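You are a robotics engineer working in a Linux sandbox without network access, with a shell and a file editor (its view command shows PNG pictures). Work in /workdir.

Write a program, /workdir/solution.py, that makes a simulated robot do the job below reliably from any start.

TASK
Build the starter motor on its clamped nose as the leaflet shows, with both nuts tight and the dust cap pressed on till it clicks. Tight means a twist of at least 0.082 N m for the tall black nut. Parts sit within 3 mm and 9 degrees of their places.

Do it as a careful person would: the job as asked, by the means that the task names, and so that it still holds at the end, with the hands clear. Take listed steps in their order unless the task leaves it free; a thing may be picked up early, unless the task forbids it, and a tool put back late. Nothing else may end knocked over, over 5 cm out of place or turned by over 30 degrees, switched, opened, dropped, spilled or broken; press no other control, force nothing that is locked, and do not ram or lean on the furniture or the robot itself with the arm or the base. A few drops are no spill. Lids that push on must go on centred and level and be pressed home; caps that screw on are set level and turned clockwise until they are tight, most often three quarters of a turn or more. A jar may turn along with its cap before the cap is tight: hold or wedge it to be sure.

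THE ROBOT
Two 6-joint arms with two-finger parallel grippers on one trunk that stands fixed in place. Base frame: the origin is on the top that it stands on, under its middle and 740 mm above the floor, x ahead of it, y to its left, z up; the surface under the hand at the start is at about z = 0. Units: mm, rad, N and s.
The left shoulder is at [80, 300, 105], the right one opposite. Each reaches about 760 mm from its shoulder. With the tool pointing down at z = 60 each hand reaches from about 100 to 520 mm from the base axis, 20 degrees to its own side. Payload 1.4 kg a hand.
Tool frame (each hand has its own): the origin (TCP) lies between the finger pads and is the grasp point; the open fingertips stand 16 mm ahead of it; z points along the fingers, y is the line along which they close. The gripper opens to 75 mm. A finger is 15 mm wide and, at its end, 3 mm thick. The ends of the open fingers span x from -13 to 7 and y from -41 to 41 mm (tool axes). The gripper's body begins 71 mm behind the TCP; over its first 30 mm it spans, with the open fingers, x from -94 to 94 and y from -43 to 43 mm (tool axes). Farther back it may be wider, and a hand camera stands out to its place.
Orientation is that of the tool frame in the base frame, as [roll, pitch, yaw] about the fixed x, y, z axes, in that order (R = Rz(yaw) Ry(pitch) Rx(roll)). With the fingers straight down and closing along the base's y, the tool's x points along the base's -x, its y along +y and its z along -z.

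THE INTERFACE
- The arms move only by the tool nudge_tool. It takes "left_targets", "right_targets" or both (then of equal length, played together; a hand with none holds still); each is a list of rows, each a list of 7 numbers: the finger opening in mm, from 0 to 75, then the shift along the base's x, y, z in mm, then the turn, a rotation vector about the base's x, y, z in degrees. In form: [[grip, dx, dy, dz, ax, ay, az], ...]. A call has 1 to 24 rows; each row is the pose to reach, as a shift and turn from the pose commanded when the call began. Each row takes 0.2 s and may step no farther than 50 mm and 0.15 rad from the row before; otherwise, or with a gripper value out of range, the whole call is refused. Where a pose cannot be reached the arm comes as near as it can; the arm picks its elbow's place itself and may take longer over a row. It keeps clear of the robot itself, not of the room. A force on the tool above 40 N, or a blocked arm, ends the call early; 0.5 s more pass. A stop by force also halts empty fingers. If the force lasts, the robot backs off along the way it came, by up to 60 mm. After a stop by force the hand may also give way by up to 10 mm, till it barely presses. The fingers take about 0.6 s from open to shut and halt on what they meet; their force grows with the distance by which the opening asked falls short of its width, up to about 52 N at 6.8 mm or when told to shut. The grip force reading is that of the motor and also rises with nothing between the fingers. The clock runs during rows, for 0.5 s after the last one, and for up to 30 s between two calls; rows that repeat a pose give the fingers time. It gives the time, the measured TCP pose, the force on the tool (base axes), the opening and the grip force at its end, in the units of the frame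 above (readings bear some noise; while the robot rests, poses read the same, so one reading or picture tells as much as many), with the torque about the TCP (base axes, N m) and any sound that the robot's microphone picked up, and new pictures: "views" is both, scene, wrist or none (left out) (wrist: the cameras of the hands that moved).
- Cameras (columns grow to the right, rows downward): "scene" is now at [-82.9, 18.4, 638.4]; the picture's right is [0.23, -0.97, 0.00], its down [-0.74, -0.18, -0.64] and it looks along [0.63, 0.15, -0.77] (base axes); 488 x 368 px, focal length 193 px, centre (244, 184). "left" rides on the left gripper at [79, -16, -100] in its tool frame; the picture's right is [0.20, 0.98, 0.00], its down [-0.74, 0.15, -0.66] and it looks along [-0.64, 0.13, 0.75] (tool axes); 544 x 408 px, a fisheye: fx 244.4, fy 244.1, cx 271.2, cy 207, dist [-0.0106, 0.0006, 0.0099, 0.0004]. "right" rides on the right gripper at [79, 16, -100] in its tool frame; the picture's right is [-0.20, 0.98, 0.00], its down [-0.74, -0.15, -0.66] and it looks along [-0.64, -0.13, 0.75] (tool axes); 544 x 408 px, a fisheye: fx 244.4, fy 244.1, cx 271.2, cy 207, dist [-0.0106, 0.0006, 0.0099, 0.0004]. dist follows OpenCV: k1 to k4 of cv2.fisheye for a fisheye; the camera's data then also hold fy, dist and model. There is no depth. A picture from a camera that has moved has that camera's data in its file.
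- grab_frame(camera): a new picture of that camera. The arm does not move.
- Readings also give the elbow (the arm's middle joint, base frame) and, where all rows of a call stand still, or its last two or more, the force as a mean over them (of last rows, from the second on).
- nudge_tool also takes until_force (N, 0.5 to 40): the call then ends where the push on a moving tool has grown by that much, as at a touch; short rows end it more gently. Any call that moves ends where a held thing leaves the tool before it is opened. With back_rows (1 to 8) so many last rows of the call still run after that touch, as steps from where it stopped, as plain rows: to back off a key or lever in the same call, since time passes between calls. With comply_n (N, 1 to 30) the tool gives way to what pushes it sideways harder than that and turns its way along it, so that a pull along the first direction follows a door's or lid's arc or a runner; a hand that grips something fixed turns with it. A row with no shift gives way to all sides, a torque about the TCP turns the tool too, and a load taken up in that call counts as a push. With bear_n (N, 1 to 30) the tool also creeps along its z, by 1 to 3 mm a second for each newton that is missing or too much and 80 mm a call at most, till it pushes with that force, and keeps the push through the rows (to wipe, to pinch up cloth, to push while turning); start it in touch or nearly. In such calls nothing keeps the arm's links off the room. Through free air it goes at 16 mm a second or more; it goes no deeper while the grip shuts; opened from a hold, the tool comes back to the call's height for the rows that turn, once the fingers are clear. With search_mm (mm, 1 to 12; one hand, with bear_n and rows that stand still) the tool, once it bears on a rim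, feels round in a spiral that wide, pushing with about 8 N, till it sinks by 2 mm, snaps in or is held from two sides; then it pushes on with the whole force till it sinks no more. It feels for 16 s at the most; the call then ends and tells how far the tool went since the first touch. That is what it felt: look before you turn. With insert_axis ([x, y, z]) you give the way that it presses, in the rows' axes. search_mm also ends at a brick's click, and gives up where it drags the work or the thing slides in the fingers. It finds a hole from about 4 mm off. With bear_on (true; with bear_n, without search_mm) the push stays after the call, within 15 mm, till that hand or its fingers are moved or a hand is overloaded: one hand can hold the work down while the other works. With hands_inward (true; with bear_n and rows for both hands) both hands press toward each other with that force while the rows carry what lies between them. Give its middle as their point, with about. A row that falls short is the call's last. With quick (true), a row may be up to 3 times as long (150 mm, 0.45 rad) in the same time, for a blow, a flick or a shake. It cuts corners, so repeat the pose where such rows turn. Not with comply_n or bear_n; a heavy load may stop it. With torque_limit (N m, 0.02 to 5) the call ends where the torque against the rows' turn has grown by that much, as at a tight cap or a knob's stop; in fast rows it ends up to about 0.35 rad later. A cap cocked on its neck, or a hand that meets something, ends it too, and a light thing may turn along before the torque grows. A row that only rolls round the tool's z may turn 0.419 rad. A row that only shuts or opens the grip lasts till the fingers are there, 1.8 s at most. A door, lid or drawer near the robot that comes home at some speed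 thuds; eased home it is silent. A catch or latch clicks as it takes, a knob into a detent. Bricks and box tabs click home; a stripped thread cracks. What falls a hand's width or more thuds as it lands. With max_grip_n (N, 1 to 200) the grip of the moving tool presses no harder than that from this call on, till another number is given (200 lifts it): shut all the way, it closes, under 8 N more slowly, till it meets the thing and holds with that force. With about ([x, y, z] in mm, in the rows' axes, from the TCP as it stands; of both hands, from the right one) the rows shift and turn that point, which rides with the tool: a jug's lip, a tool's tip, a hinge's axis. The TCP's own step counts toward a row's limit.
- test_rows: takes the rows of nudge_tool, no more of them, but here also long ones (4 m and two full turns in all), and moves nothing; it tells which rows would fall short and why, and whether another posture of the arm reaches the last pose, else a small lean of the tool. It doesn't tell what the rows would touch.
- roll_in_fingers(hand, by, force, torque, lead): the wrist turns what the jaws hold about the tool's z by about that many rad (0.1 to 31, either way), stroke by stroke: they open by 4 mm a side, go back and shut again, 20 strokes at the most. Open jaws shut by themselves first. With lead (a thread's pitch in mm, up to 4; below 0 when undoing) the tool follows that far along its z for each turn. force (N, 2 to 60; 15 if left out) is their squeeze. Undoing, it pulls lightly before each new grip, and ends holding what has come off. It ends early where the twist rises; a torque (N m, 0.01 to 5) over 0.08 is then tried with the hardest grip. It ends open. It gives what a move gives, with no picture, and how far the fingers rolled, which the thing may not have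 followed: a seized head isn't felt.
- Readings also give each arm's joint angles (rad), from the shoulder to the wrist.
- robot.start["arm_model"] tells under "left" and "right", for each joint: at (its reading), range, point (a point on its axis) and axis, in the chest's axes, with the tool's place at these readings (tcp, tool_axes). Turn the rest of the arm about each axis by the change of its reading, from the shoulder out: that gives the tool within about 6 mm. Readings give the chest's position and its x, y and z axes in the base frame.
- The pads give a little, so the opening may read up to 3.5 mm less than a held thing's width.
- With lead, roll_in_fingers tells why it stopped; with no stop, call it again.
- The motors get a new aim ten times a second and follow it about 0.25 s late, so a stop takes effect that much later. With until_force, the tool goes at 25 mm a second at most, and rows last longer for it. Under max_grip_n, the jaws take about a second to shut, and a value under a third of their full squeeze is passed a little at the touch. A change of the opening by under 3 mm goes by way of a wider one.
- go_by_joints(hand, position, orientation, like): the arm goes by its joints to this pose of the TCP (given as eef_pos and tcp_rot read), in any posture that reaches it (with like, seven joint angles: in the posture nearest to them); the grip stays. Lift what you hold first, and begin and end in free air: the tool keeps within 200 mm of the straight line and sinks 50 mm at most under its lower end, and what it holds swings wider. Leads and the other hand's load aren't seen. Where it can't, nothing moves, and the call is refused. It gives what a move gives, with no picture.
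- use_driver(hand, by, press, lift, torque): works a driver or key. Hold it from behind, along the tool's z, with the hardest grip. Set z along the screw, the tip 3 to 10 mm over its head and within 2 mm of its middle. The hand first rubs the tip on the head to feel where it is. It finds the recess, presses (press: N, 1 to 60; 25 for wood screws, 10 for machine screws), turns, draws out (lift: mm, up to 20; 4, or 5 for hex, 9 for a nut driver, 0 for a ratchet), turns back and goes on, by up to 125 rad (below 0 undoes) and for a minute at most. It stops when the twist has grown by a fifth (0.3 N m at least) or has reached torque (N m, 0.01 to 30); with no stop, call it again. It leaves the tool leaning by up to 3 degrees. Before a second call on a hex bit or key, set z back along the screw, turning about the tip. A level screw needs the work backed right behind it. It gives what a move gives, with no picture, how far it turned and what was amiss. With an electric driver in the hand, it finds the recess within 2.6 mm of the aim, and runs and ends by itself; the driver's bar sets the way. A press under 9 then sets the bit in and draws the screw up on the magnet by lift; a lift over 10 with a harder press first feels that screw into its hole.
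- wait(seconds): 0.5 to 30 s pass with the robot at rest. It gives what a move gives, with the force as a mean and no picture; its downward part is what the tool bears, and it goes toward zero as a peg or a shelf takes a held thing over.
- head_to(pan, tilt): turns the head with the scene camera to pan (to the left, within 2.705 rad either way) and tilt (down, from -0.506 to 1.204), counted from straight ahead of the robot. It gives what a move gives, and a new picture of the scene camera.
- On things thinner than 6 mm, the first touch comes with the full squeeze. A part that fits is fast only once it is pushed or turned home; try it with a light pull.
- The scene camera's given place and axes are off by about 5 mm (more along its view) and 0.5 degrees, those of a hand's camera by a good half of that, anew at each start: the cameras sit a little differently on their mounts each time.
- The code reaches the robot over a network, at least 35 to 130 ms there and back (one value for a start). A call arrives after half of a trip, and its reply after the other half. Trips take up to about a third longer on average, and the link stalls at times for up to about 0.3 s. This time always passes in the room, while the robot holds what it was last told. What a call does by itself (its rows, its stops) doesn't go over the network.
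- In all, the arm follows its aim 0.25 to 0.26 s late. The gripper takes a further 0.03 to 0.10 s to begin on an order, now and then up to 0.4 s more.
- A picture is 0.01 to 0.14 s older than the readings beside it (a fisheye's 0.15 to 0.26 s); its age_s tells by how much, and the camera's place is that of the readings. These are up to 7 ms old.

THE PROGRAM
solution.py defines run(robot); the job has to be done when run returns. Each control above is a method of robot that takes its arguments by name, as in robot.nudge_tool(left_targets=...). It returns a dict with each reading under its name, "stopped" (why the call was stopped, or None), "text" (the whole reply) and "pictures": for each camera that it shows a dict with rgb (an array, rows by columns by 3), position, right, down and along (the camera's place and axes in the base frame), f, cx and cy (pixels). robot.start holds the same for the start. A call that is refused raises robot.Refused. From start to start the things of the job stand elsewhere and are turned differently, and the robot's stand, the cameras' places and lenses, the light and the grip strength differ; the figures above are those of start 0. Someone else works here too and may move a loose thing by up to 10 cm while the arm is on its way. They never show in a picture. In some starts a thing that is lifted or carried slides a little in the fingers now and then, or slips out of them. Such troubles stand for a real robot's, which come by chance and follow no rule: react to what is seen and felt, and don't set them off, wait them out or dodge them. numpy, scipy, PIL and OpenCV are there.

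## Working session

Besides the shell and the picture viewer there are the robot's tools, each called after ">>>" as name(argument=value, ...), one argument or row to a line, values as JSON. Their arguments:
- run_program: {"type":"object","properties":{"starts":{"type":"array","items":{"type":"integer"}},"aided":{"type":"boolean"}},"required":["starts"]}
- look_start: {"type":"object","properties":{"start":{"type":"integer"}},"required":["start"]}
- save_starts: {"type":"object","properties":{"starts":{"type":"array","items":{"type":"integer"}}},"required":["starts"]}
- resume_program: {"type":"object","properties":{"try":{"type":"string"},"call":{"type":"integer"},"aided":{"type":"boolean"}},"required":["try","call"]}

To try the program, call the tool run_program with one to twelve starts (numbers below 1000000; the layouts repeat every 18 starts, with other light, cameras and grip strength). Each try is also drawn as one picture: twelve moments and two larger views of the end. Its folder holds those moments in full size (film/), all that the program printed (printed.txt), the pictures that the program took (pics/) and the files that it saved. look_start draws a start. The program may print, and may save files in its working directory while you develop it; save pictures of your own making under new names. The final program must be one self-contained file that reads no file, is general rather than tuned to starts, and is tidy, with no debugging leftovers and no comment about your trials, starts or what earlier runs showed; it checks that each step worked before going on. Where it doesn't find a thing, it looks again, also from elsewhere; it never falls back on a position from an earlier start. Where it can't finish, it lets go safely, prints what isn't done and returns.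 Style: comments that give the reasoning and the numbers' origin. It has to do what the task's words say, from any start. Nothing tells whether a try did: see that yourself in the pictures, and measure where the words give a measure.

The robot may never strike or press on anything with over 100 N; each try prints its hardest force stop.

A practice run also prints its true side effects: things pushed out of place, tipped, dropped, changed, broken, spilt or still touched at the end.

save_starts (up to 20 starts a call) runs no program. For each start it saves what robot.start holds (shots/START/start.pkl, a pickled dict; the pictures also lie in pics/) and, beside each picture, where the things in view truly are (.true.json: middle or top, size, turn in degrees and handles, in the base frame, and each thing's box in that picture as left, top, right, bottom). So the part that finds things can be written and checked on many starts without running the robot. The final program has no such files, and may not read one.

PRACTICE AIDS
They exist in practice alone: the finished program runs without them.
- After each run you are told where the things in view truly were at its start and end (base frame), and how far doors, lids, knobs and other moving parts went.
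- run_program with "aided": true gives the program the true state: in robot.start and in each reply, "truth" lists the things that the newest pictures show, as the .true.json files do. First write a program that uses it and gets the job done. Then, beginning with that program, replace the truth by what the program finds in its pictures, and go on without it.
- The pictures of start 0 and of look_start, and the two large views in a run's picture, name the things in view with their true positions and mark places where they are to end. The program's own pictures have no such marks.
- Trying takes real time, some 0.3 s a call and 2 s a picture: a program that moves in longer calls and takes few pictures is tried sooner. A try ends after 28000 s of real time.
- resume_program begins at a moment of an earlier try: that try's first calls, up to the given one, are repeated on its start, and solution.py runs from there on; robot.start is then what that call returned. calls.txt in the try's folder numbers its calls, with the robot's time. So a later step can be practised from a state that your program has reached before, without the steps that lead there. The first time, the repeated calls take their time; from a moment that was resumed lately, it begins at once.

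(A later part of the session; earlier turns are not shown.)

```bash
cd /workdir/dev; cat src/d_views.py src/e_fit.py src/f_find.py
```

```text
# ---------------------------------------------------------------------------------------------
# Pictures, and calibration on the bench top
# ---------------------------------------------------------------------------------------------
MAP_LOW, MAP_HIGH = np.array([-96.0, -720.0]), np.array([768.0, 720.0])    # all within reach
# Lightness, warmth (red over blue) and greenness, from the logarithms of red, green and blue.
# Shading and exposure change only the first; a colour cast adds a constant to the others.
TONES = np.float32([[1 / 3, 1 / 3, 1 / 3], [1, 0, -1], [-0.5, 1, -0.5]])


def map_grid(cell, z=0.0):
    """The middles of the map's cells, indexed by x, then y."""
    xs, ys = (np.arange(low + cell / 2, high, cell) for low, high in zip(MAP_LOW, MAP_HIGH))
    return np.stack(np.broadcast_arrays(xs[:, None], ys, z), -1)


def blur(image, sigma):
    image = np.asarray(image, np.float32)
    if sigma < 8:
        return cv2.GaussianBlur(image, (0, 0), sigma)
    small = cv2.resize(image, None, fx=0.25, fy=0.25, interpolation=cv2.INTER_AREA)
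    return cv2.resize(blur(small, sigma / 4), image.shape[1::-1])


def grown(mask, cells):
    """The mask, grown by so many cells or, below zero, shrunk."""
    disc = cv2.getStructuringElement(cv2.MORPH_ELLIPSE, (2 * abs(cells) + 1,) * 2)
    return (cv2.dilate if cells > 0 else cv2.erode)(mask.astype(np.uint8), disc) > 0


def sample(image, pixels, how=cv2.INTER_LINEAR):
    """The image's values at a 2-D array of pixel positions; zero outside it."""
    return cv2.remap(image, pixels.astype(np.float32), None, how)


def camera_pose(picture):
    pose = shift(*picture["position"])
    axes = np.array([picture[axis] for axis in ("right", "down", "along")]).T
    pose[:3, :3] = Rotation.from_matrix(axes).as_matrix()
    return pose


def edge_field(rgb):
    """The direction across the picture's edges as (cos, sin) of twice its angle, times up to 100
    for a clear edge. In clutter it averages to nothing."""
    image = blur(rgb, 0.6)
    across, down = (cv2.Sobel(image, -1, *order, scale=1 / 8) for order in ((1, 0), (0, 1)))
    energy = (across ** 2 + down ** 2).sum(2)
    field = np.dstack([(across ** 2 - down ** 2).sum(2), 2 * (across * down).sum(2)])
    return (100 * field / (cv2.dilate(energy, np.ones((3, 3))) + 40)[..., None]).astype(np.int8)


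class View:
    """A hand camera's picture and the best estimate of where it was taken."""

    def __init__(self, picture, model, gap):
        self.rgb = np.ascontiguousarray(picture["rgb"])
        self.lens, self.model, self.gap = Lens(picture), model, gap
        self.read = solve_joints(model.nominal_base, camera_pose(picture) @ inverse(model.nominal_mount))
        self.pose = model.camera(self.read)
        self.hand = hand_solids(gap, model.nominal_mount)[:4]
        self.clear = self.clear_pixels(margin=6).astype(np.uint8)
        self.tones = self.bench = None
        self.edges = edge_field(self.rgb)

    @property
    def eye(self):
        return self.pose[:3, 3]

    @property
    def tool(self):
        return self.pose @ inverse(self.model.mount())

    def project(self, points):
        return self.lens.project(apply(inverse(self.pose), points))

    def clear_pixels(self, margin):
        """The pixels inside the image circle that the hand doesn't cover."""
        step = 4
        rows, columns = self.rgb.shape[:2]
        pixels = np.stack(np.meshgrid(np.arange(1.5, columns, step), np.arange(1.5, rows, step)), -1)
        mount = self.model.mount()
        far = apply(mount, 500 * self.lens.rays(pixels.reshape(-1, 2)))
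        covered = np.any([solid.hides(far, mount[:3, 3]) for solid in self.hand], 0)
        covered = covered.reshape(pixels.shape[:2]) | (length(pixels - self.lens.centre) > columns / 2)
        return ~grown(np.kron(covered, np.ones((step, step), bool)), margin)

    def sees(self, points):
        pixels = self.project(points).reshape(1, -1, 2)
        return sample(self.clear, pixels, cv2.INTER_NEAREST).reshape(np.shape(points)[:-1]) > 0

    def raw_tones(self):
        return cv2.transform(np.log(blur(self.rgb, 0.8) + 4), TONES)

    def find_bench(self, tint):
        """Marks the pixels that show bare bench, and restates the tones as against the bench's.

        The bench's warmth varies by about 0.015; that of the greyest part lies 0.06 above it."""
        tones = self.raw_tones() - np.float32([0, *tint])
        bench = (self.clear > 0) & (abs(tones[..., 1]) < 0.035) & (abs(tones[..., 2]) < 0.02)
        tones[..., 0] -= np.median(tones[bench if bench.sum() > 500 else self.clear > 0, 0])
        bench = grown(bench & (abs(tones[..., 0] + 0.15) < 0.5), -1)[..., None]
        tones -= blur(tones * bench, 20) / (blur(bench[..., 0], 20)[..., None] + 0.01)
        self.tones = tones.astype(np.float16)
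        self.bench = (self.clear > 0) & (abs(tones + (0.1, 0, 0)) < (0.35, 0.04, 0.025)).all(2)

    def ground_pixels(self, cell, z=0.0):
        """Where the map's cells show in the picture, and how many mm a pixel spans there."""
        coarse = map_grid(6, z)
        size = ((MAP_HIGH - MAP_LOW)[::-1] / cell).round().astype(int)
        grain = length(coarse - self.eye) ** 2 / max(self.eye[Z] - z, 1) / self.lens.focal[0]
        return (cv2.resize(self.project(coarse).astype(np.float32), size),
                cv2.resize(grain.astype(np.float32), size))

    def texture(self, cell, rough):
        """The bench's mottling seen from straight above, and its sharpness (zero if unseen).

        A rough match may use the low things on the bench too, which show from farther off."""
        bench = grown(self.bench, -1)
        mask = grown(grown(bench, 24), -24) & self.clear if rough else grown(grown(bench, 3), -6)
        pixels, grain = self.ground_pixels(cell)
        seen = (sample(mask.astype(np.uint8), pixels, cv2.INTER_NEAREST) > 0) & (grain < 1.9 * cell)
        tones = self.tones.astype(np.float32).clip(-0.3, 0.3)
        shade = sample(blur(tones[..., 0] - tones[..., 1], 0.4 * cell / grain.min()), pixels) * seen
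        fine, broad = (blur(shade, sigma) / (blur(seen, sigma) + 1e-4) for sigma in (0.9, 4.5))
        return (128 + 900 * (fine - broad) * seen).clip(0, 255).astype(np.uint8), seen / grain


def best_match(image, patch):
    """The offset of the patch from the middle of the image, in cells; None if it isn't there."""
    scores = cv2.matchTemplate(image, patch, cv2.TM_CCOEFF_NORMED)
    i, j = np.unravel_index(scores.argmax(), scores.shape)
    if scores[i, j] < 0.62 or min(i, j) == 0 or max(i, j) == len(scores) - 1:
        return None
    near = scores[i - 1:i + 2, j - 1:j + 2].astype(float)
    twist = (near[0, 0] + near[2, 2] - near[0, 2] - near[2, 0]) / 4
    curvature = np.array([[near[:, 1] @ (1, -2, 1), twist], [twist, near[1] @ (1, -2, 1)]])
    if np.linalg.det(curvature) < 0.05 * np.trace(curvature) ** 2 + 1e-9:       # a mere line
        return None
    slope = np.array([near[2, 1] - near[0, 1], near[1, 2] - near[1, 0]]) / 2
    return np.array([i, j]) - len(scores) // 2 - np.linalg.solve(curvature, slope)


def match_textures(views, cell, search):
    """Spots of the bench seen in two views: the two views' numbers and the rays to each spot."""
    half, reach = 13, round(search / cell)
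    spots = np.argwhere(np.ones(map_grid(cell * half).shape[:2])) * half
    images, sharpness = [], []
    for view in views:
        image, sharp = view.texture(cell, rough=search > 20)
        whole = cv2.blur(np.float32(sharp > 0), (2 * half + 1,) * 2) > 0.85
        images.append(np.pad(image, half + reach, constant_values=128))
        sharpness.append((sharp * whole)[spots[:, 0], spots[:, 1]])
    pairs, cells = [], []
    for spot, sharp in zip(spots, np.transpose(sharpness)):
        first, *others = np.argsort(-sharp)[:max(1, np.count_nonzero(sharp))]
        window = tuple(slice(start, start + 2 * (half + reach) + 1) for start in spot)
        for other in others:
            offset = best_match(images[other][window], images[first][window][reach:-reach, reach:-reach])
            if offset is not None:
                pairs.append((first, other))
                cells.append((spot, spot + offset))
    pairs = np.array(pairs, int).reshape(-1, 2)
    ground = np.pad(MAP_LOW + (np.reshape(cells, (-1, 2, 2)) + 0.5) * cell, ((0, 0), (0, 0), (0, 1)))
    poses = np.array([view.pose for view in views])[pairs]
    return pairs, np.einsum("nkji,nkj->nki", poses[..., :3, :3], ground - poses[..., :3, 3])


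def calibrate(views, passes):
    """Adjusts the arms' errors and the views' places till they agree on the bench's mottling.

    Each pass gives the size of a cell, how far to search and the error to expect of a match."""
    models = list(dict.fromkeys(view.model for view in views))
    priors = [model.errors for model in models]
    size = len(ArmModel.USUAL)
    shared = np.arange(size * len(models)).reshape(-1, size)
    own = shared.size + np.arange(6 * len(views)).reshape(-1, 6)
    unknowns = np.zeros(shared.size + own.size)
    information = np.eye(len(unknowns))
    effects = np.zeros((len(views), 6, len(unknowns)))
    for cell, search, error in passes:
        for view, effect, columns in zip(views, effects, own):
            effect[:, np.r_[shared[models.index(view.model)], columns]] = view.model.camera_doubt(view.read)
        pairs, rays = match_textures(views, cell, search)
        if len(pairs) < 6:
            break
        for tolerance in np.geomspace(max(search / 2, error), error, 7):
            poses = np.array([view.pose for view in views])[pairs]
            sight = np.einsum("nkij,nkj->nki", poses[..., :3, :3], rays)
            sight *= -poses[..., Z, 3:] / sight[..., Z:]
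            ground = poses[..., :2, 3] + sight[..., :2]
            misses = ground[:, 0] - ground[:, 1]
            slide = np.eye(3)[:2] - sight[..., :2, None] / sight[..., Z:, None] * (0, 0, 1)
            slopes = np.zeros((len(pairs), 2, len(views), 6))
            for end, sign in enumerate((1, -1)):
                slopes[np.arange(len(pairs)), :, pairs[:, end]] = sign * np.concatenate(
                    [slide[:, end], np.cross(sight[:, end, None], slide[:, end])], -1)
            weights = np.repeat(1 / error / (1 + (length(misses) / tolerance) ** 2), 2)
            slopes = slopes.reshape(len(weights), -1) * weights[:, None]
            effect = effects.reshape(-1, len(unknowns))
            information = np.eye(len(unknowns)) + effect.T @ (slopes.T @ slopes) @ effect
            gradient = unknowns + effect.T @ (slopes.T @ (misses.ravel() * weights))
            unknowns -= np.linalg.solve(information, gradient)
            for model, prior, columns in zip(models, priors, shared):
                model.errors = prior + model.doubt @ unknowns[columns]
            for view, columns in zip(views, own):
                view.pose = view.model.camera(view.read, ArmModel.SCATTER * unknowns[columns])
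    for model, columns in zip(models, shared):
        model.doubt = model.doubt @ np.linalg.cholesky(inverse(information)[np.ix_(columns, columns)])


def bench_tint(views):
    """The bench's warmth and greenness in one camera: it fills most of the space before the robot."""
    ground = map_grid(12).reshape(-1, 3)
    ground = ground[(abs(ground[:, :2] - (290, 0)) < (150, 300)).all(1)]
    tones = [sample(view.raw_tones(), view.project(ground)[None])[0, view.sees(ground)] for view in views]
    return np.median(np.vstack(tones), 0)[1:]


# ---------------------------------------------------------------------------------------------
# Fitting outlines to pictures
# ---------------------------------------------------------------------------------------------
def unhidden(points, eye, solids, pose):
    """Which of the points the eye sees past some solids."""
    points, eye = apply(inverse(pose), points), apply(inverse(pose), eye)
    sight = unit(points - eye)
    seen = np.ones(len(points), bool)
    for solid in solids:
        middle, size = (solid.low + solid.high) / 2, length(solid.high - solid.low) / 2
        near = np.flatnonzero(seen & ((sight @ (middle - eye)) ** 2 > length(middle - eye) ** 2 - size ** 2))
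        if len(near):
            seen[near] = ~solid.hides(points[near], eye)
    return seen


def in_sight(view, points, things):
    """Which of the points show in the view, a good millimetre clear of the fingers' outline."""
    pixels = view.project(points)
    seen = (length(pixels - view.lens.centre) < view.rgb.shape[1] / 2 - 8) & (
        abs(pixels[:, Y] - len(view.rgb) / 2) < len(view.rgb) / 2 - 4)
    for side in (-1.2, 1.2):
        seen[seen] = unhidden(points[seen], view.eye, view.hand, view.tool @ shift(0.6, side, 0.6))
    for thing in things:
        seen[seen] = unhidden(points[seen], view.eye, thing.kind.prisms, thing.pose)
    return seen


def visible_edges(view, things, others):
    points, directions = [], []
    for thing in things:
        for prism in thing.kind.prisms:
            at, along = prism.edges(apply(inverse(thing.pose), view.eye))
            points.append(apply(thing.pose, at))
            directions.append(along @ thing.pose[:3, :3].T)
    points, directions = np.vstack(points), np.vstack(directions)
    seen = in_sight(view, points, [*things, *others])
    return points[seen], directions[seen]


def picture_normals(view, points, directions):
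    pixels = view.project(points)
    return pixels, unit(view.project(points + 0.01 * directions) - pixels)[..., ::-1] * (1, -1)


def scan(things, views, shifts, others=()):
    """How well the things' outlines lie on edges (1 at best) for each of these shifts."""
    total, count = np.zeros(len(shifts)), 10
    for view in views:
        points, directions = visible_edges(view, things, others)
        every = 1 + len(points) // 400
        points, directions = points[::every], directions[::every]
        if len(points):
            across, down = picture_normals(view, points, directions)[1].T
            field = sample(np.float32(view.edges), view.project(points + shifts[:, None]))
            total += (field[..., 0] @ (across ** 2 - down ** 2) + field[..., 1] @ (2 * across * down)) / 100
            count += len(points)
    return total / count


def best_pose(kind, poses, views, shifts, others, tolls=0.0):
    """Of these poses under these shifts, the one that scores best after its toll."""
    scores = np.array([scan([Thing(kind, pose)], views, shifts, others) for pose in poses])
    i, j = np.unravel_index((scores - tolls).argmax(), scores.shape)
    return shift(*shifts[j]) @ poses[i]


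def score(things, views, others):
    return scan(things, views, np.zeros((1, 3)), others)[0]


def disc(radius, step):
    """A square grid of level shifts within a radius, the nearest first."""
    line = step * np.arange(-int(radius / step), int(radius / step) + 1)
    shifts = np.array(block(line, line, [0.0]))
    return shifts[np.argsort(length(shifts), kind="stable")][:np.sum(length(shifts) <= radius + 1e-6)]


def nearest_edges(image, pixels, normals, window):
    """How far along each normal the most likely edge lies, and its contrast."""
    steps = np.arange(-window - 1, window + 1.01, 0.5)
    profiles = sample(image, pixels[:, None] + normals[:, None] * steps[:, None], cv2.INTER_CUBIC)
    slopes = length(profiles[:, 2:] - profiles[:, :-2])
    before, here, after = slopes[:, :-2], slopes[:, 1:-1], slopes[:, 2:]
    merit = np.sqrt(here) * (here >= before) * (here >= after) * np.exp(-(steps[2:-2] / window) ** 2)
    best = np.arange(len(pixels)), merit.argmax(1)
    fraction = (before - after)[best] / ((before + after - 2 * here)[best] - 1e-6) / 4
    return steps[2:-2][best[1]] + fraction.clip(-0.5, 0.5), here[best] * (merit[best] > 0)


def fit(things, views, centre, freedom, others=(), start=(0, 0, 0), windows=(3, 2.5, 2, 1.5, 1.5)):
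    """The rigid move that lays the things' outlines on the pictures' edges.

    The columns of freedom are the shifts and turns about the centre that count as one sigma.
    The search begins at the shift start."""
    def move_by(step):
        return about(centre, from_vector(step))

    step = np.r_[start, 0, 0, 0]
    begun = [Thing(thing.kind, move_by(step) @ thing.pose) for thing in things]
    outlines = [(view, np.float32(view.rgb), *visible_edges(view, begun, others)) for view in views]
    for window in windows:
        rows = [np.zeros((0, 8))]
        move = move_by(step) @ shift(*-np.array(start))
        for view, image, points, directions in outlines:
            if len(points):
                points = apply(move, points)
                pixels, normals = picture_normals(view, points, directions @ move[:3, :3].T)
                by_shift = ((view.project(points[:, None] + 0.01 * np.eye(3)) - pixels[:, None])
                            @ normals[..., None])[..., 0] / 0.01
                slopes = np.c_[by_shift, np.cross(points - centre - step[:3], by_shift)]
                offsets, contrast = nearest_edges(image, pixels, normals, window)
                rows.append(np.c_[slopes, offsets + slopes @ step, contrast])
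        rows = np.vstack(rows)
        slopes, offsets, contrast = rows[:, :6], rows[:, 6], rows[:, 7]
        for _ in range(3):
            misses = (offsets - slopes @ step) / (0.4 * window)
            weights = contrast / np.hypot(contrast, 15) / (1 + misses ** 2)
            system = slopes @ freedom * weights[:, None]
            step = freedom @ np.linalg.solve(system.T @ system + np.eye(freedom.shape[1]),
                                             system.T @ (offsets * weights))
    return move_by(step)


def settle(thing, views, radius, others=(), any_turn=False, rise=0.0):
    """Finds a thing that rests on the bench near where it is thought to be; gives its score."""
    nearest = min(length(view.eye - thing.middle) for view in views)
    shifts = disc(radius, nearest / 220)
    upright = tilt_of(thing.pose) < 0.1
    period = 2 * np.pi / max(1, thing.kind.symmetry if upright else 1)
    turnable = thing.kind.symmetry or not upright
    count = int(np.ceil(period * thing.kind.size * 50 / nearest + 2)) if any_turn and turnable else 1
    turns = about(apply(thing.pose, thing.kind.mark), turn(Z, np.arange(count) * period / count))
    thing.pose = best_pose(thing.kind, turns @ thing.pose, views, shifts, others)
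    for _ in range(2):
        freedom = np.diag([3, 3, rise, 0, 0, 0.3 * bool(turnable)])
        thing.pose = fit([thing], views, thing.middle, freedom, others, windows=(2.5, 2, 1.5)) @ thing.pose
    return score([thing], views, others)


# ---------------------------------------------------------------------------------------------
# Finding the parts, and whatever else stands on the bench
# ---------------------------------------------------------------------------------------------
FOUND, CERTAIN = 0.2, 0.35      # a part's likeness is 0.35 to 0.75, that of other things under 0.25


def footprints(things, cell, margin):
    mask = np.zeros(map_grid(cell).shape[:2], np.uint8)
    for thing in things:
        cells = (apply(thing.pose, thing.kind.hull)[:, :2] - MAP_LOW) / cell
        cv2.fillConvexPoly(mask, cv2.convexHull(cells[:, ::-1].astype(np.int32)), 1)
    return grown(mask, int(np.ceil(margin / cell)))


def support(spot, things):
    """The height of what a part at this spot rests on: the nose's foot, the holder or the bench."""
    tops = [thing.kind.prisms[0].top for thing in things
            if thing.kind in (NOSE, HOLDER) and thing.distance([*spot[:2], 1]) < 0]
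    return max(tops, default=0)


def paint_share(thing, views, others):
    kind = thing.kind
    inner = apply(thing.pose, 0.75 * kind.skin[::1 + len(kind.skin) // 150] + 0.25 * kind.mark)
    shown = [kind.painted(sample(np.float32(view.tones), view.project(inner)[None]))
             [0, in_sight(view, inner, others)] for view in views]
    shown = np.concatenate(shown)
    return shown.sum() / (len(shown) + 1)


def likeness(thing, views, radius, others, any_turn=False):
    """Settles the thing on the pictures and tells how well outline and colour agree with them."""
    outline_score = settle(thing, views, radius, others, any_turn)
    return outline_score * min(1, paint_share(thing, views, others) / thing.kind.share) ** 2


def colour_spots(kind, views, z, allowed):
    """Where the views agree on a patch of the part's colour and size at this height, best first."""
    cell = 2 if kind.radius < 15 else 6
    votes, weights = 0, 0.05
    for view in views:
        pixels, grain = view.ground_pixels(cell, z)
        weight = sample(view.clear, pixels, cv2.INTER_NEAREST) / grain ** 2
        votes = votes + weight * sample(np.float32(kind.painted(view.tones)), pixels)
        weights = weights + weight
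    radius = np.sqrt(ConvexHull(kind.hull[:, :2]).volume / np.pi) / cell
    line = np.arange(-int(1.6 * radius), int(1.6 * radius) + 1)
    out = np.hypot(line, line[:, None]) / radius
    inside, around = out <= 1, (out > 1.15) & (out < 1.6)
    patch = cv2.filter2D(votes / weights, -1, inside / inside.sum() - around / around.sum()) * allowed
    peaks = np.argwhere((patch == cv2.dilate(patch, np.uint8(inside))) & (patch > 0.25 * kind.share))
    return MAP_LOW + (peaks[np.argsort(-patch[tuple(peaks.T)])] + 0.5) * cell


def find(kind, count, views, known):
    """Up to so many parts of a kind that aren't among the known things."""
    cell = 2 if kind.radius < 15 else 6
    taken = footprints([thing for thing in known if thing.kind.paint and thing.kind not in (NOSE, HOLDER)], cell, 2)
    allowed = ~taken & (length(map_grid(cell) - known[0].middle) < 600 if known else True)
    found = {}
    for rest in kind.rests():
        for spot in colour_spots(kind, views, apply(rest, kind.mark)[Z], allowed)[:count + 5]:
            thing = Thing(kind, shift(*spot, support(spot, known)) @ rest)
            others = [other for other in known if length(other.middle - thing.middle) < 3 * other.kind.size]
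            probes = thing.skin[::1 + len(kind.skin) // 12]
            nearest = sorted(views, key=lambda view: length(view.eye - thing.middle))
            clear = list(itertools.islice((view for view in nearest
                                           if in_sight(view, probes, others).mean() > 0.7), 4))
            merit = likeness(thing, clear, 2 + kind.size / 6, others, any_turn=True) if clear else 0
            rivals = [other for other in found if length(other.middle - thing.middle) < 1.3 * kind.size]
            if merit > max([FOUND] + [found[other] for other in rivals]):
                found = {thing: merit, **{other: found[other] for other in found if other not in rivals}}
            if sum(merit > CERTAIN for merit in found.values()) >= count:
                return sorted(found, key=found.get)[-count:]
    return sorted(found, key=found.get)[-count:]


def clutter(views, known):
    """Points on whatever else stands on the bench, such as the leaflets, the other kit and the
    arms' posts, and points where it is bare.

    Space is free where views see the bench through it. The wooden racks are low, so above them
    wood counts as bench. Beyond the bench's edge nothing stands."""
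    cell = 6
    low = [np.float32(view.bench) for view in views]
    high = [np.float32(view.bench | grown(HOLDER.painted(view.tones), 2)) for view in views]
    points, filled = [], None
    for z in (0, 5, 10, 20, *range(30, 300, 15)):
        free, seen = 0, 0.3
        for view, bench in zip(views, low if z < 10 else high):
            pixels, grain = view.ground_pixels(cell, z)
            free = free + sample(bench, pixels) / grain
            seen = seen + sample(view.clear, pixels, cv2.INTER_NEAREST) / grain
        if filled is None:
            top = np.zeros(free.shape, np.uint8)
            cv2.fillConvexPoly(top, cv2.convexHull(np.argwhere(grown(free > 0.5 * seen, -2))[:, ::-1]), 1)
            by_robot = length(abs(map_grid(cell)[..., :2]) - SHOULDER[:2]) < 130
            filled = grown(top, -1) & ~footprints(known, cell, 5) & ~by_robot
            bare = map_grid(cell)[grown(free > 0.5 * seen, -2) & grown(top, -12)]
        filled &= grown(grown(free < 0.12 * seen, 1), -1)
        points.append(map_grid(cell, z)[filled & ~grown(filled, -1)])
    posts = [Prism([(*SHOULDER[:2] * (1, side), 40)], 0, 140).skin() for side in (1, -1)]
    return np.vstack(points[1:] + posts), bare
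```

```bash
cd /workdir/dev; cat l.py m.py dv.py ed.py; ls /workdir/runs | tail -5; python l.py 027_start21 | grep -v '^\[[0-9 ]*\]   [lr] ' | head -150
```

```text
"""l.py run [from] [to] [-a]: compact log"""
import sys,glob,re
A=[a for a in sys.argv[1:] if a!='-a']; d=glob.glob(f'/workdir/runs/{A[0]}*')[0]; lo=int(A[1]) if len(A)>1 else 0; hi=int(A[2]) if len(A)>2 else 1e9; n=0
for l in open(d+'/log.txt'):
    m=re.match(r'\[(\d+) (\d+)\]',l)
    if m: n=int(m[1]); l=(m[1] if 'STEP' not in l else m[0])+l[m.end():]
    l=re.sub(r' +',' ',l).replace('[ ','[').rstrip().replace(' yaw 0.0','').replace(' yaw -0.0',''); l=re.sub(r'(?<![\d])(-?)0\.(\d)',r'\1.\2',l)
    if '-a' not in sys.argv and re.match(r'\d+ [lr] \d+ d .* g[\d.]+ Fz-?\d$',l) and '{' not in l: continue
    if lo<=n<=hi: print(re.sub(r"(?<=\d)\.0\b","",l)[:170])
"""m.py run n1 n2 ... : montage of dbg crops (or a-b range)"""
import sys,cv2,glob,os,numpy as np
d=glob.glob(f'/workdir/runs/{sys.argv[1]}*')[0]; fs=sorted(glob.glob(d+'/dbg/*.png')); sel=[]
for a in sys.argv[2:]:
    lo,hi=(a.split('-')*2)[:2] if '-' not in a else a.split('-'); sel+=[f for f in fs if int(lo)<=int(os.path.basename(f)[:4])<=int(hi)]
ims=[cv2.imread(f) for f in sel][:12]; n=min(4,len(ims)); ims+=[0*ims[0]]*(-len(ims)%n)
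cv2.imwrite('/workdir/tmp/a.png',np.vstack([np.hstack(ims[i:i+n]) for i in range(0,len(ims),n)]))
from surv import *
KINDS=[v for v in vars(S).values() if isinstance(v,Kind)]; BY={k.name:k for k in KINDS}
def grid(ims,n):
    h=max(i.shape[0] for i in ims); w=max(i.shape[1] for i in ims)
    ims=[cv2.copyMakeBorder(i,0,h-i.shape[0],0,w-i.shape[1],0) for i in ims]
    ims=ims+[np.zeros_like(ims[0])]*(-len(ims)%n)
    return np.vstack([np.hstack(ims[i:i+n]) for i in range(0,len(ims),n)])
def crop(v,tgt,half,px=300,things=(),others=(),gamma=.7,text='',second=()):
    d=np.asarray(tgt,float)-v.eye; D=length(d); z=d/D; x=unit(np.cross(z,[0,0,1.])); y=np.cross(z,x)
    a=(np.arange(px)-(px-1)/2)*2*half/px
    o=sample(v.rgb,v.project(np.asarray(tgt)+a[None,:,None]*x+a[:,None,None]*y),cv2.INTER_CUBIC)
    o=np.ascontiguousarray((255*(o[...,::-1]/255.)**gamma).astype(np.uint8))
    for A,B,c in((things,[*others,*second],(0,255,0)),(second,[*others,*things],(255,0,255))):
      if A:
        Q=visible_edges(v,A,B)[0]-v.eye
        for q in np.stack([Q@x,Q@y],-1)/(Q@z)[...,None]*D*px/2/half+(px-1)/2: cv2.circle(o,tuple((q*8).astype(int).tolist()),5,c,-1,cv2.LINE_8,3)
    cv2.putText(o,text,(2,12),0,.42,(0,255,255),1)
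    return o
def truth_thing(t):
    k=BY[t['name']]
    if t['tilt']>45: return None
    return Thing(k,shift(*t['centre'][:2],t['foot_top_z'][0])@turn(Z,t['yaw']*DEG))
import glob
class Un(pickle.Unpickler):
    def persistent_load(s,i): return None if i=='robot' else BY[i[1:]] if i[0]=='K' else STEPS[int(i[1:])] if i[0]=='S' else getattr(S,i[1:])
def dbg(run,n):
    d=glob.glob(f'/workdir/runs/{run}*')[0]; o=Un(open(f'{d}/dbg/{n:04d}.pkl','rb')).load(); v=View.__new__(View)
    for k in('pose','read','lens','gap','model'): setattr(v,k,o[k])
    v.rgb=o['rgb'] if 'rgb' in o else cv2.imread(sorted(glob.glob(f'{d}/pics/*t.png'))[sorted(glob.glob(d+'/dbg/*.png')).index(f'{d}/dbg/{n:04d}.png')])[...,::-1].copy(); v.hand=hand_solids(v.gap,v.model.nominal_mount)[:4]; v.clear=v.clear_pixels(6).astype(np.uint8); v.edges=edge_field(v.rgb); v.find_bench(o['tint'])
    return v,(Thing(o['held'].kind,v.tool@o['held'].pose) if o['held'] else None),o['motor']
import glob
def sub(old,new,count=1):
    hits=[f for f in glob.glob('/workdir/dev/src/*.py')+['/workdir/dev/wrap.py'] if glob.glob(f) and old in open(f).read()]
    assert len(hits)==1,(hits,old); s=open(hits[0]).read(); assert count==0 or s.count(old)==count,(s.count(old),old)
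    open(hits[0],'w').write(s.replace(old,new))
def between(a,b,new):
    hits=[f for f in glob.glob('/workdir/dev/src/*.py') if a in open(f).read()]; assert len(hits)==1,(hits,a); s=open(hits[0]).read(); assert s.count(a)==1,a
    i=s.index(a); j=s.index(b,i+len(a)) if b else len(s); open(hits[0],'w').write(s[:i]+new+s[j:])
026_start0
027_start19
027_start20
027_start21
027_start22
[56 79] STEP 0 large black bearing cpu 24
56 plan 0 left cost 1.9 lean 46
60 like [493 -12.6 5] [1.5 .8 .0] 0 L45 s45 p55
69 load [2.8 1 -.3] [-.0 .7 -.0] s29
71 line_up m1.5/50 [1.4 3.2 16.6]
73 line_up m.5/48 [-1.2 .3 10]
73 load [-2 -.1 3.2] [-.1 9.3 -.0] s52 [-3.2 .2 13.1] rot[9.4 .3 -.0]
75 line_up m1/39 [1.7 -.5 9]
77 line_up m.2/40 [.8 -.3 9.8]
79 peck m2/36 [4.8 -.4 4.5] rot[-1.1 .3 .0]
82 line_up m2.2/46 [-2.2 1.1 17.5]
84 line_up m.8/40 [-.9 .1 10.2]
86 peck m1.5/35 [4.4 -.4 5.2]
89 line_up m2.1/46 [-1.3 1.3 17]
91 line_up m1/39 [-.7 .5 10]
93 peck m1.4/37 [4.5 -.3 4.4] rot[-1.1 .6 .0]
96 line_up m2/48 [-.6 -.7 16.9]
98 line_up m1.2/39 [-.5 -.3 10.4]
100 peck m2/35 [4.5 -.4 4.4]
101 l 3 d [.0 .0 .0] 0 {'bear_n': 4, 'search_mm': 4, 'insert_axis': [0, 0, -1]} g24 Fz12 the left tool went since the first touch:[.4, 2.3, -.8]
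102 feel m3.3/19 [10.2 .5 .8] rot[-3.8 6.2 .0]
104 sink m2.5/19 [10.1 -2.2 1.3] rot[-4.9 6.8 -.0]
107 g m2.3/21
107 SEAT 4 s0 p14
[107 172] STEP 1 green starter gasket cpu 29
107 plan 1 right cost 1.1 lean 40
111 like [223.4 285.8 12] [-.1 .1 .0] -0 L49 s49 p98
117 load [1.8 .0 -.1] [-.5 -.1 -3] s60
119 line_up m1.4/52 [-2 -.8 104.1] rot[.4 .7 -3.6]
121 line_up m1.9/52 [.5 2.4 100.8]
123 line_up m.3/51 [-.5 .9 98.6]
125 line_up m.3/51 [.5 -.5 97.7]
127 peck m.3/51 [1.6 -.8 93.8]
130 line_up m1.7/50 [.3 -1.2 106.2]
132 line_up m.7/52 [-1.1 -.0 96.6]
134 line_up m.3/52 [.8 -.9 99.2]
136 line_up m.2/52 [.9 -.9 99.2]
138 peck m1.1/51 [1.7 -.4 93.8]
141 line_up m1.2/53 [-.8 1.1 105.6]
143 line_up m.6/51 [-.5 .9 98.1]
145 line_up m.7/52 [-.2 .6 95.4]
147 line_up m.5/51 [.3 .6 95.9]
149 peck m1.2/53 [1.8 -1 93.7]
152 line_up m.5/52 [.5 -.5 107.1]
154 line_up m1.1/51 [-1.3 .8 97.2]
156 line_up m.3/52 [-.9 .5 97.8]
158 peck m.5/52 [1.7 -.6 93.7]
159 r 3 d [.0 .0 .0] 0 {'bear_n': 4, 'search_mm': 4, 'insert_axis': [0, 0, -1]} g53.6 Fz-0 stopped in row 3 (right hand): it sank and bears again, or is held from two sid
160 feel m1.1/52 [10.6 2.4 84.5] rot[-6.5 -.3 1.5]
161 r 14 d [-.3 -10.6 -54.6] 0 {'until_force': 9} g53.6 Fz-1 TOUCH 4 stopped in row 4 (right hand):the force on the tool changed by as much as was asked; the commanded po
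163 sink m1.3/47 [4 -.2 80] rot[-6.8 -.5 1.6]
165 r 13 d [-.5 .1 -52.1] 0 {'until_force': 9} g48.6 Fz-3 stopped in row 9 (right hand): the held thing left the tool; the commanded pose is now the measured one stopped 
166 PRINT Trying again: the green starter gasket isn't in the fingers
[166 251] STEP 1 green starter gasket cpu 36
182 find green starter gasket 7 [(array([457.2, 165.6, 1]), False)]
182 plan 1 left cost 1.7 lean 25
184 like [458.4 163.8 1] [1.2 -1.7 .0] -0 L51 s51 p98
189 PRINT Trying again: the green starter gasket isn't in the fingers
[189 291] STEP 1 green starter gasket cpu 38
205 find green starter gasket 7 [(array([455.1, 165.4, 1]), False)]
205 plan 1 left cost 2.1 lean 32
207 like [455.7 165.9 1] [.6 .5 .0] -0 L52 s52 p98
212 load [2.6 1 .2] [-.0 -.4 -.2] s64
214 line_up m1.8/45 [.7 -.1 105.4]
216 line_up m.7/45 [-1.3 -.2 97.9]
218 line_up m.6/44 [-.8 -.5 98.1]
220 peck m.4/44 [-.3 .1 90.2]
221 l 14 d [.3 .0 -59.9] 0 {'until_force': 9} g53.7 Fz2
223 sink m.9/42 [.1 .2 31.5]
226 g m.6/44
226 SEAT 1 s39 p90
[226 346] STEP 2 starter armature cpu 44
226 plan 2 right cost .1 lean 25
229 like [280.2 -60.4 53.5] [-1 -.4 .0] 0 L44 s44 p68
236 load [1.4 -.1 .1] [.0 -.5 .0] s40
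238 line_up m1.7/48 [-3.5 .7 37.5]
240 line_up m1/48 [-.3 -.7 30.2]
242 peck m.3/48 [-.6 .0 18.7]
243 r 6 d [.1 .2 -19.8] 1 {'until_force': 9} g19 Fz1
245 sink m.8/43 [-.5 .3 -.2]
248 g m.7/41
248 SEAT .0 s39 p64
[248 378] STEP 3 black magnet can cpu 47
248 plan 3 right cost .2 lean 25
250 like [197.5 181 25] [1 -1.1 .0] 0 L57 s57 p76
255 load [2.5 -.2 -.6] [.1 -.8 -.0] s65
258 line_up m2.4/38 [-3.4 -.5 50.4]
260 line_up m1.2/39 [.4 -.7 46.4]
262 line_up m.4/40 [-.5 -.4 44.6]
264 peck m1.4/39 [.0 1.2 33.1]
265 r 9 d [.8 .0 -34.1] 0 {'until_force': 9} g53.6 Fz0
267 sink m1.3/44 [1 .4 1.2]
270 g m1/43
270 SEAT 1 s37 p75
[270 404] STEP 4 brown brush plate cpu 50
270 plan 4 left cost .7 lean 25
273 like [399.3 282.6 4.5] [-.2 -.1 .0] 0 L26 s41 p52
277 PRINT Trying again: the brown brush plate isn't in the fingers
[277 418] STEP 4 brown brush plate cpu 51
292 find brown brush plate 7 [(array([460, 315.9, 4.5]), False)]
292 plan 4 left cost .9 lean 25
294 like [466.9 313.3 4.5] [6.9 -2.6 .0] 2 L0 s3 p0
294 PRINT Trying again: the brown brush plate isn't where it was
[294 450] STEP 4 brown brush plate cpu 55
309 find brown brush plate 7 [(array([405.9, 298.8, 4.5]), False)]
309 plan 4 left cost 1 lean 32
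311 like [406 297.3 4.5] [.1 -1.5 .0] -0 L21 s41 p46
315 PRINT Trying again: the brown brush plate isn't in the fingers
[315 488] STEP 4 brown brush plate cpu 58
330 find brown brush plate 7 [(array([468.1, 313.4, 4.5]), False)]
330 plan 4 left cost .9 lean 25
332 like [468.7 314.6 4.5] [.6 1.2 .0] 0 L30 s42 p55
338 load [1.4 1 -.1] [-.2 -.2 -1.5] s41
340 line_up m1.5/45 [-1.2 .6 54.7] rot[.4 .6 -1.1]
342 line_up m.6/43 [-.2 -.9 45.4]
344 peck m1.6/41 [.5 -.8 39.1]
345 l 10 d [1 .4 -37.7] 0 {'until_force': 9} g54.7 Fz2
347 sink m.4/46 [.7 .8 .9]
350 g m1/37
350 SEAT 1.5 s18 p29
[350 544] STEP 5 carbon brush cpu 64
350 plan 7 left cost 1.1 lean 18
352 like [208 15.9 7.4] [1.2 -.0 .0] -3 L58 s58 p96
358 load [2.1 1.1 -.0] [.1 -.0 1.3] s59
360 line_up m1.5/35 [6.5 .7 15.3] rot[.1 .2 1]
362 line_up m1.6/37 [-.2 .9 9.4]
364 peck m.6/36 [.4 .4 2.5]
366 sink m.5/37 [.7 -.4 .4]
369 g m.2/34
369 SEAT .5 s30 p67
[369 566] STEP 6 carbon brush cpu 66
369 plan 8 right cost 1.2 lean 18
372 like [277.4 -164.7 7.4] [-1.6 -.3 .0] 0 L61 s61 p88
380 PRINT Trying again: the carbon brush isn't in the fingers
[380 584] STEP 6 carbon brush cpu 67
380 plan 8 right cost 1.7 lean 18
382 like [334.6 -284 7.4] [-1.4 .2 .0] -2 L63 s63 p84
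388 load [1.8 -.0 .0] [.0 -.0 -.3] s56
390 line_up m1.6/33 [8.1 -.5 20.9]
392 line_up m.6/33 [-.2 -1 7]
394 line_up m.6/32 [.4 -.8 11.1]
396 peck m.6/32 [-.0 -.5 1.7]
398 sink m.9/34 [.2 -.5 .8]
401 g m.8/33
401 SEAT 1 s26 p40
[401 606] STEP 7 carbon brush cpu 69
401 plan 5 left cost 1.8 lean 32
405 like [298.6 106.8 7.4] [.1 .7 .0] -1 L48 s48 p96
410 load [.4 1 -.0] [.1 .1 2.9] s45
412 line_up m1.4/42 [-9.3 2.1 17.8] rot[.3 -.0 2.7]
```

```bash
cd /workdir/dev; python l.py 027_start21 413 | grep -v 'line_up\|^[0-9]* [lr] ' | head -120; rm -f ../tmp/a.png; python m.py 027_start21 69-86 100-107
```

```text
418 peck m1/42 [-.9 -.3 1.8]
420 sink m1/42 [.8 -.1 -.0]
423 g m1.6/39
423 SEAT -1 s25 p55
[423 634] STEP 8 carbon brush cpu 71
441 find carbon brush 7 [(array([277.6, -163.2, 7.4]), False)]
441 plan 6 right cost 1.8 lean 32
443 like [276.3 -164.3 7.4] [-1.3 -1.1 .0] -5 L63 s63 p84
449 load [2.5 -.8 -.1] [-.1 -.2 -2.3] s62
457 peck m.3/41 [-.7 .4 2.1]
459 sink m.9/43 [1.4 .4 .1]
462 g m1.2/38
462 SEAT -1 s21 p48
[462 689] STEP 9 red thrust washer cpu 74
462 plan 9 right cost .6 lean 25
464 like [390.3 -92.7 15] [-2.6 .6 .0] 0 L40 s40 p92
469 load [1 -.2 -.1] [.0 .5 -.0] s59
477 peck m.7/35 [-.3 .0 15.9]
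479 sink m.1/35 [-.6 .0 10.8]
482 g m1/35
482 SEAT .5 s26 p90
[482 711] STEP 10 alloy end cover cpu 76
482 plan 10 left cost .5 lean 25
485 like [135.5 -51.9 13.2] [.6 .1 .0] 0 L32 s38 p60
490 load [.7 .7 .2] [.0 -.4 -.3] s46
497 peck m.2/40 [-.1 -.5 15.2]
500 sink m.8/42 [.3 -.2 .6]
503 g m1.3/42
503 SEAT .0 s41 p0
[503 743] STEP 11 small blue bearing cpu 80
503 plan 11 right cost 1.8 lean 32
506 like [483.6 -96.4 4.5] [-1.8 1 .0] 0 L42 s42 p59
511 load [.5 -.0 -.0] [.1 .7 -.0] s36
518 peck m.8/44 [-.2 .0 8.5]
521 sink m1/46 [.4 .1 .5]
524 g m.8/43
524 SEAT .0 s38 p56
[524 774] STEP 12 steel stud washer cpu 83
524 plan 13 right cost .5 lean 25
526 like [342.7 -168 15] [-1.2 -1.2 .0] 0 L49 s49 p91
534 load [2.6 -.1 .1] [.0 -.3 -.0] s41
544 peck m1/42 [-.3 -.7 10.8]
546 sink m1.1/43 [1.3 -.9 8.9]
549 g m.6/44
549 SEAT .0 s34 p10
[549 801] STEP 13 steel stud washer cpu 87
549 plan 12 right cost .6 lean 25
551 like [367 -128.3 15] [-1.1 1.9 .0] 0 L48 s48 p91
556 load [-.9 -.1 -.0] [.1 .3 -.0] s43
562 peck m.5/42 [-.5 -.5 10.8]
564 sink m.4/40 [-.2 -.2 6.5]
567 g m.7/45
567 SEAT -.5 s35 p40
[567 821] STEP 14 tall black nut cpu 89
567 plan 14 left cost .8 lean 40
570 like [501.4 121.7 5.5] [.6 1.2 .0] -2 L55 s55 p80
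575 load [1.2 .9 .0] [-.0 -.1 .6] s42
581 peck m.3/39 [.3 .4 4.8]
583 sink m.3/40 [.3 .2 .8]
586 g m.8/39
586 SEAT .0 s47 p71
[586 848] STEP 15 tall black nut cpu 91
586 plan 15 right cost .9 lean 32
589 like [545.2 -223.5 5.5] [-1.1 .9 .0] -2 L58 s58 p76
594 load [1.8 -.5 -.1] [.0 -.2 .3] s40
604 peck m.6/40 [1.7 1.2 6.4]
611 peck m.5/41 [-1.7 -.7 4]
613 sink m.8/39 [-.1 -.5 -.3]
616 g m.5/41
616 SEAT -.5 s46 p95
[616 883] STEP 16 orange dust cap cpu 94
706 DOWN left 120 [-.2 -.4 -.4 -.4 -.6 -.6]
796 DOWN left 120 [-.2 -.4 -.4 -.4 -.4 -.6]
853 twist .14 11.1
858 twist .13 11.1
863 twist .19 11.1
864 TIGHT left .19 h -.17 seen [-.5 -.5 -.4] fr [9.9 5.4 4.3]
918 twist .08 11.1
923 twist .09 11.1
928 twist .14 11.1
933 twist .14 11.1
938 twist .19 11.1
939 TIGHT left .19 h -.10 seen [-.8 -.7 -.6] fr [11.2 6.4 6.7]
952 twist .31 11.2
953 TIGHT left .31 h -.19 seen [-.5 -.4 -.3] fr [9.9 5.4 4.3]
[955 1497] STEP 16 orange dust cap cpu 102
955 plan 16 left cost .4 lean 25
957 like [224.6 -162.9 6.8] [.3 -2.6 .0] 0 L68 s68 p98
965 load [-.0 .9 .1] [.1 .7 .0] s62
969 load [.1 .0 -.1] [-.0 -.9 .0] s45 [-.7 1.5 13.2]
975 peck m.4/43 [-1.6 -1.5 4.3]
977 sink m.9/45 [-.1 -1.5 2.7]
980 sink m.1/43 [-1 -1.7 2.9]
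984 sink m.6/43 [.6 -1.7 2.7] rot[-1.2 -.3 .0]
987 sink m1.1/44 [-.6 -1.3 2.8] rot[-1.4 -.3 -.0]
990 sink m.4/44 [-.6 -2 3] rot[-1.7 -.3 .0]
993 sink m1/44 [.9 -2 3.4] rot[-1.4 -.3 -.0]
996 sink m.4/42 [-.7 -1.2 2.7] rot[-1.8 -.2 .0]
999 sink m1.3/42 [-.3 -1.1 2.7] rot[-1.9 -.2 -.0]
1004 load [.1 .1 -.1] [.0 -1.1 .0] s49 [-1.2 .1 12.8]
1010 peck m.9/42 [-1.3 .5 3.4]
1012 sink m.9/45 [-.0 .7 2.4]
1015 sink m.7/44 [-.6 -.4 2.5] rot[-1 -.3 .0]
1018 sink m.8/43 [2.3 .3 -.1] rot[-1.3 -.6 .0]
1025 g m.5/46
1025 SEAT .0 s65 p86
1025 PRINT The motor is built.
1026 END cpu 108
```

View /workdir/tmp/a.png

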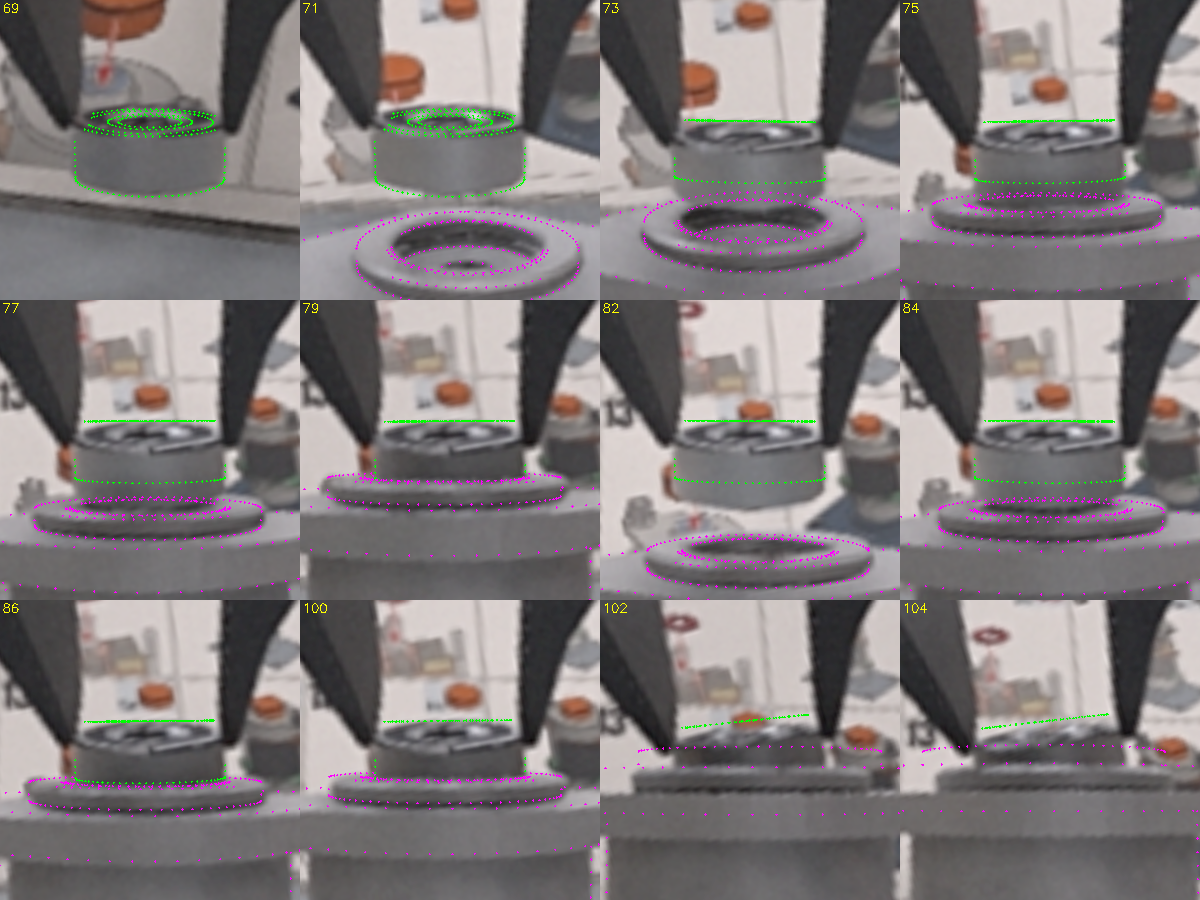

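```bash
cd /workdir/dev; python l.py 027_start21 183 189 -a;  python l.py 027_start21 206 212 -a; python l.py 027_start21 272 277 -a; python l.py 027_start21 310 315 -a; python l.py 027_start21 331 338 -a; python l.py 027_start21 371 380 -a; ls ../runs/027_start21/ | tr '\n' ' '; grep -v '^$' ../runs/027_start21/printed.txt | head -20
```

```text
183 l 12 d [178.9 -233 -147.4] 61 g68 Fz-2
184 like [458.4 163.8 1] [1.2 -1.7 .0] -0 L51 s51 p98
185 l 4 d [2.9 -3.7 -19.3] 1 g68 Fz1
186 l 3 d [-.5 -.4 -11] 0 g68 Fz2
187 l 3 d [-.0 -.4 -.6] 0 g68 Fz2
188 l 2 d [.0 .0 .0] 0 g46.1 Fz3
189 l 5 d [.1 .4 29.7] 0 g46.1 Fz-3
189 PRINT Trying again: the green starter gasket isn't in the fingers
[189 291] STEP 1 green starter gasket cpu 38
206 l 9 d [75.6 -98.9 -201.1] 47 g68 Fz-0
207 like [455.7 165.9 1] [.6 .5 .0] -0 L52 s52 p98
208 l 4 d [.7 .1 -21] 1 g68 Fz2
209 l 3 d [-.1 .1 -11] 0 g68 Fz4
210 l 2 d [.0 .0 .0] 0 g53.7 Fz0
211 l 5 d [-.2 .3 29.9] 0 g53.7 Fz-2
212 load [2.6 1 .2] [-.0 -.4 -.2] s64
272 l 12 d [179.3 -60.8 -241.8] 24 g69.7 Fz-1
273 like [399.3 282.6 4.5] [-.2 -.1 .0] 0 L26 s41 p52
274 l 4 d [.6 -.7 -19.8] 0 g69.7 Fz1
275 l 3 d [-.3 -.5 -10.2] 0 g69.7 Fz1
276 l 2 d [.0 .0 .0] 0 g47.8 Fz1
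277 l 5 d [.7 -.2 29.9] 0 g47.8 Fz-2
277 PRINT Trying again: the brown brush plate isn't in the fingers
[277 418] STEP 4 brown brush plate cpu 51
310 l 21 d [121.1 -110.1 -148.3] 137 g69.7 Fz-0
311 like [406 297.3 4.5] [.1 -1.5 .0] -0 L21 s41 p46
312 l 4 d [1.7 -2.4 -21.2] 0 g69.7 Fz2
313 l 3 d [.4 .1 -10.7] 0 g69.5 Fz4
314 l 2 d [.0 .0 .0] 0 g47.6 Fz2
315 l 5 d [.5 .3 30.3] 0 g47.6 Fz-2
315 PRINT Trying again: the brown brush plate isn't in the fingers
[315 488] STEP 4 brown brush plate cpu 58
331 l 19 d [182.6 -91.8 -148.3] 115 g69.5 Fz1
332 like [468.7 314.6 4.5] [.6 1.2 .0] 0 L30 s42 p55
333 l 4 d [1.7 -.2 -20.6] 0 g69.5 Fz1
334 l 3 d [-.4 -.7 -11] 0 g69.5 Fz2
335 l 3 d [.1 .0 -.6] 0 g69.5 Fz2
336 l 2 d [.0 .0 .0] 0 g54.7 Fz2
337 l 5 d [.2 .2 29.8] 0 g54.7 Fz-2
338 load [1.4 1 -.1] [-.2 -.2 -1.5] s41
371 r 13 d [60.2 184.4 -234.9] 77 g23.6 Fz3
372 like [277.4 -164.7 7.4] [-1.6 -.3 .0] 0 L61 s61 p88
373 r 4 d [-1.7 -.1 -20] 0 g23.6 Fz1
374 r 3 d [-.1 .1 -10] 0 g23.6 Fz1
375 r 3 d [.0 .0 .0] 0 g23.6 Fz1
376 r 3 d [.0 .0 .0] 0 g23.6 Fz0
377 r 3 d [.0 .0 .0] 0 g23.6 Fz1
378 r 3 d [.0 .0 .0] 0 g23.6 Fz0
379 r 2 d [.0 .0 .0] 0 g.0 Fz2
380 r 5 d [.2 -.2 30.1] 0 g.0 Fz-2
380 PRINT Trying again: the carbon brush isn't in the fingers
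[380 584] STEP 6 carbon brush cpu 67
380 plan 8 right cost 1.7 lean 18
calls.txt dbg film film.png log.txt pics printed.txt solution.py state107.pkl state166.pkl state189.pkl state226.pkl state248.pkl state270.pkl state277.pkl state294.pkl state315.pkl state350.pkl state369.pkl state380.pkl state401.pkl state423.pkl state462.pkl state482.pkl state503.pkl state524.pkl state549.pkl state56.pkl state567.pkl state586.pkl state616.pkl state955.pkl views182.pkl views205.pkl views292.pkl views309.pkl views330.pkl views441.pkl views56.pkl Trying again: the green starter gasket isn't in the fingers
Trying again: the green starter gasket isn't in the fingers
Trying again: the brown brush plate isn't in the fingers
Trying again: the brown brush plate isn't where it was
Trying again: the brown brush plate isn't in the fingers
Trying again: the carbon brush isn't in the fingers
The motor is built.
```

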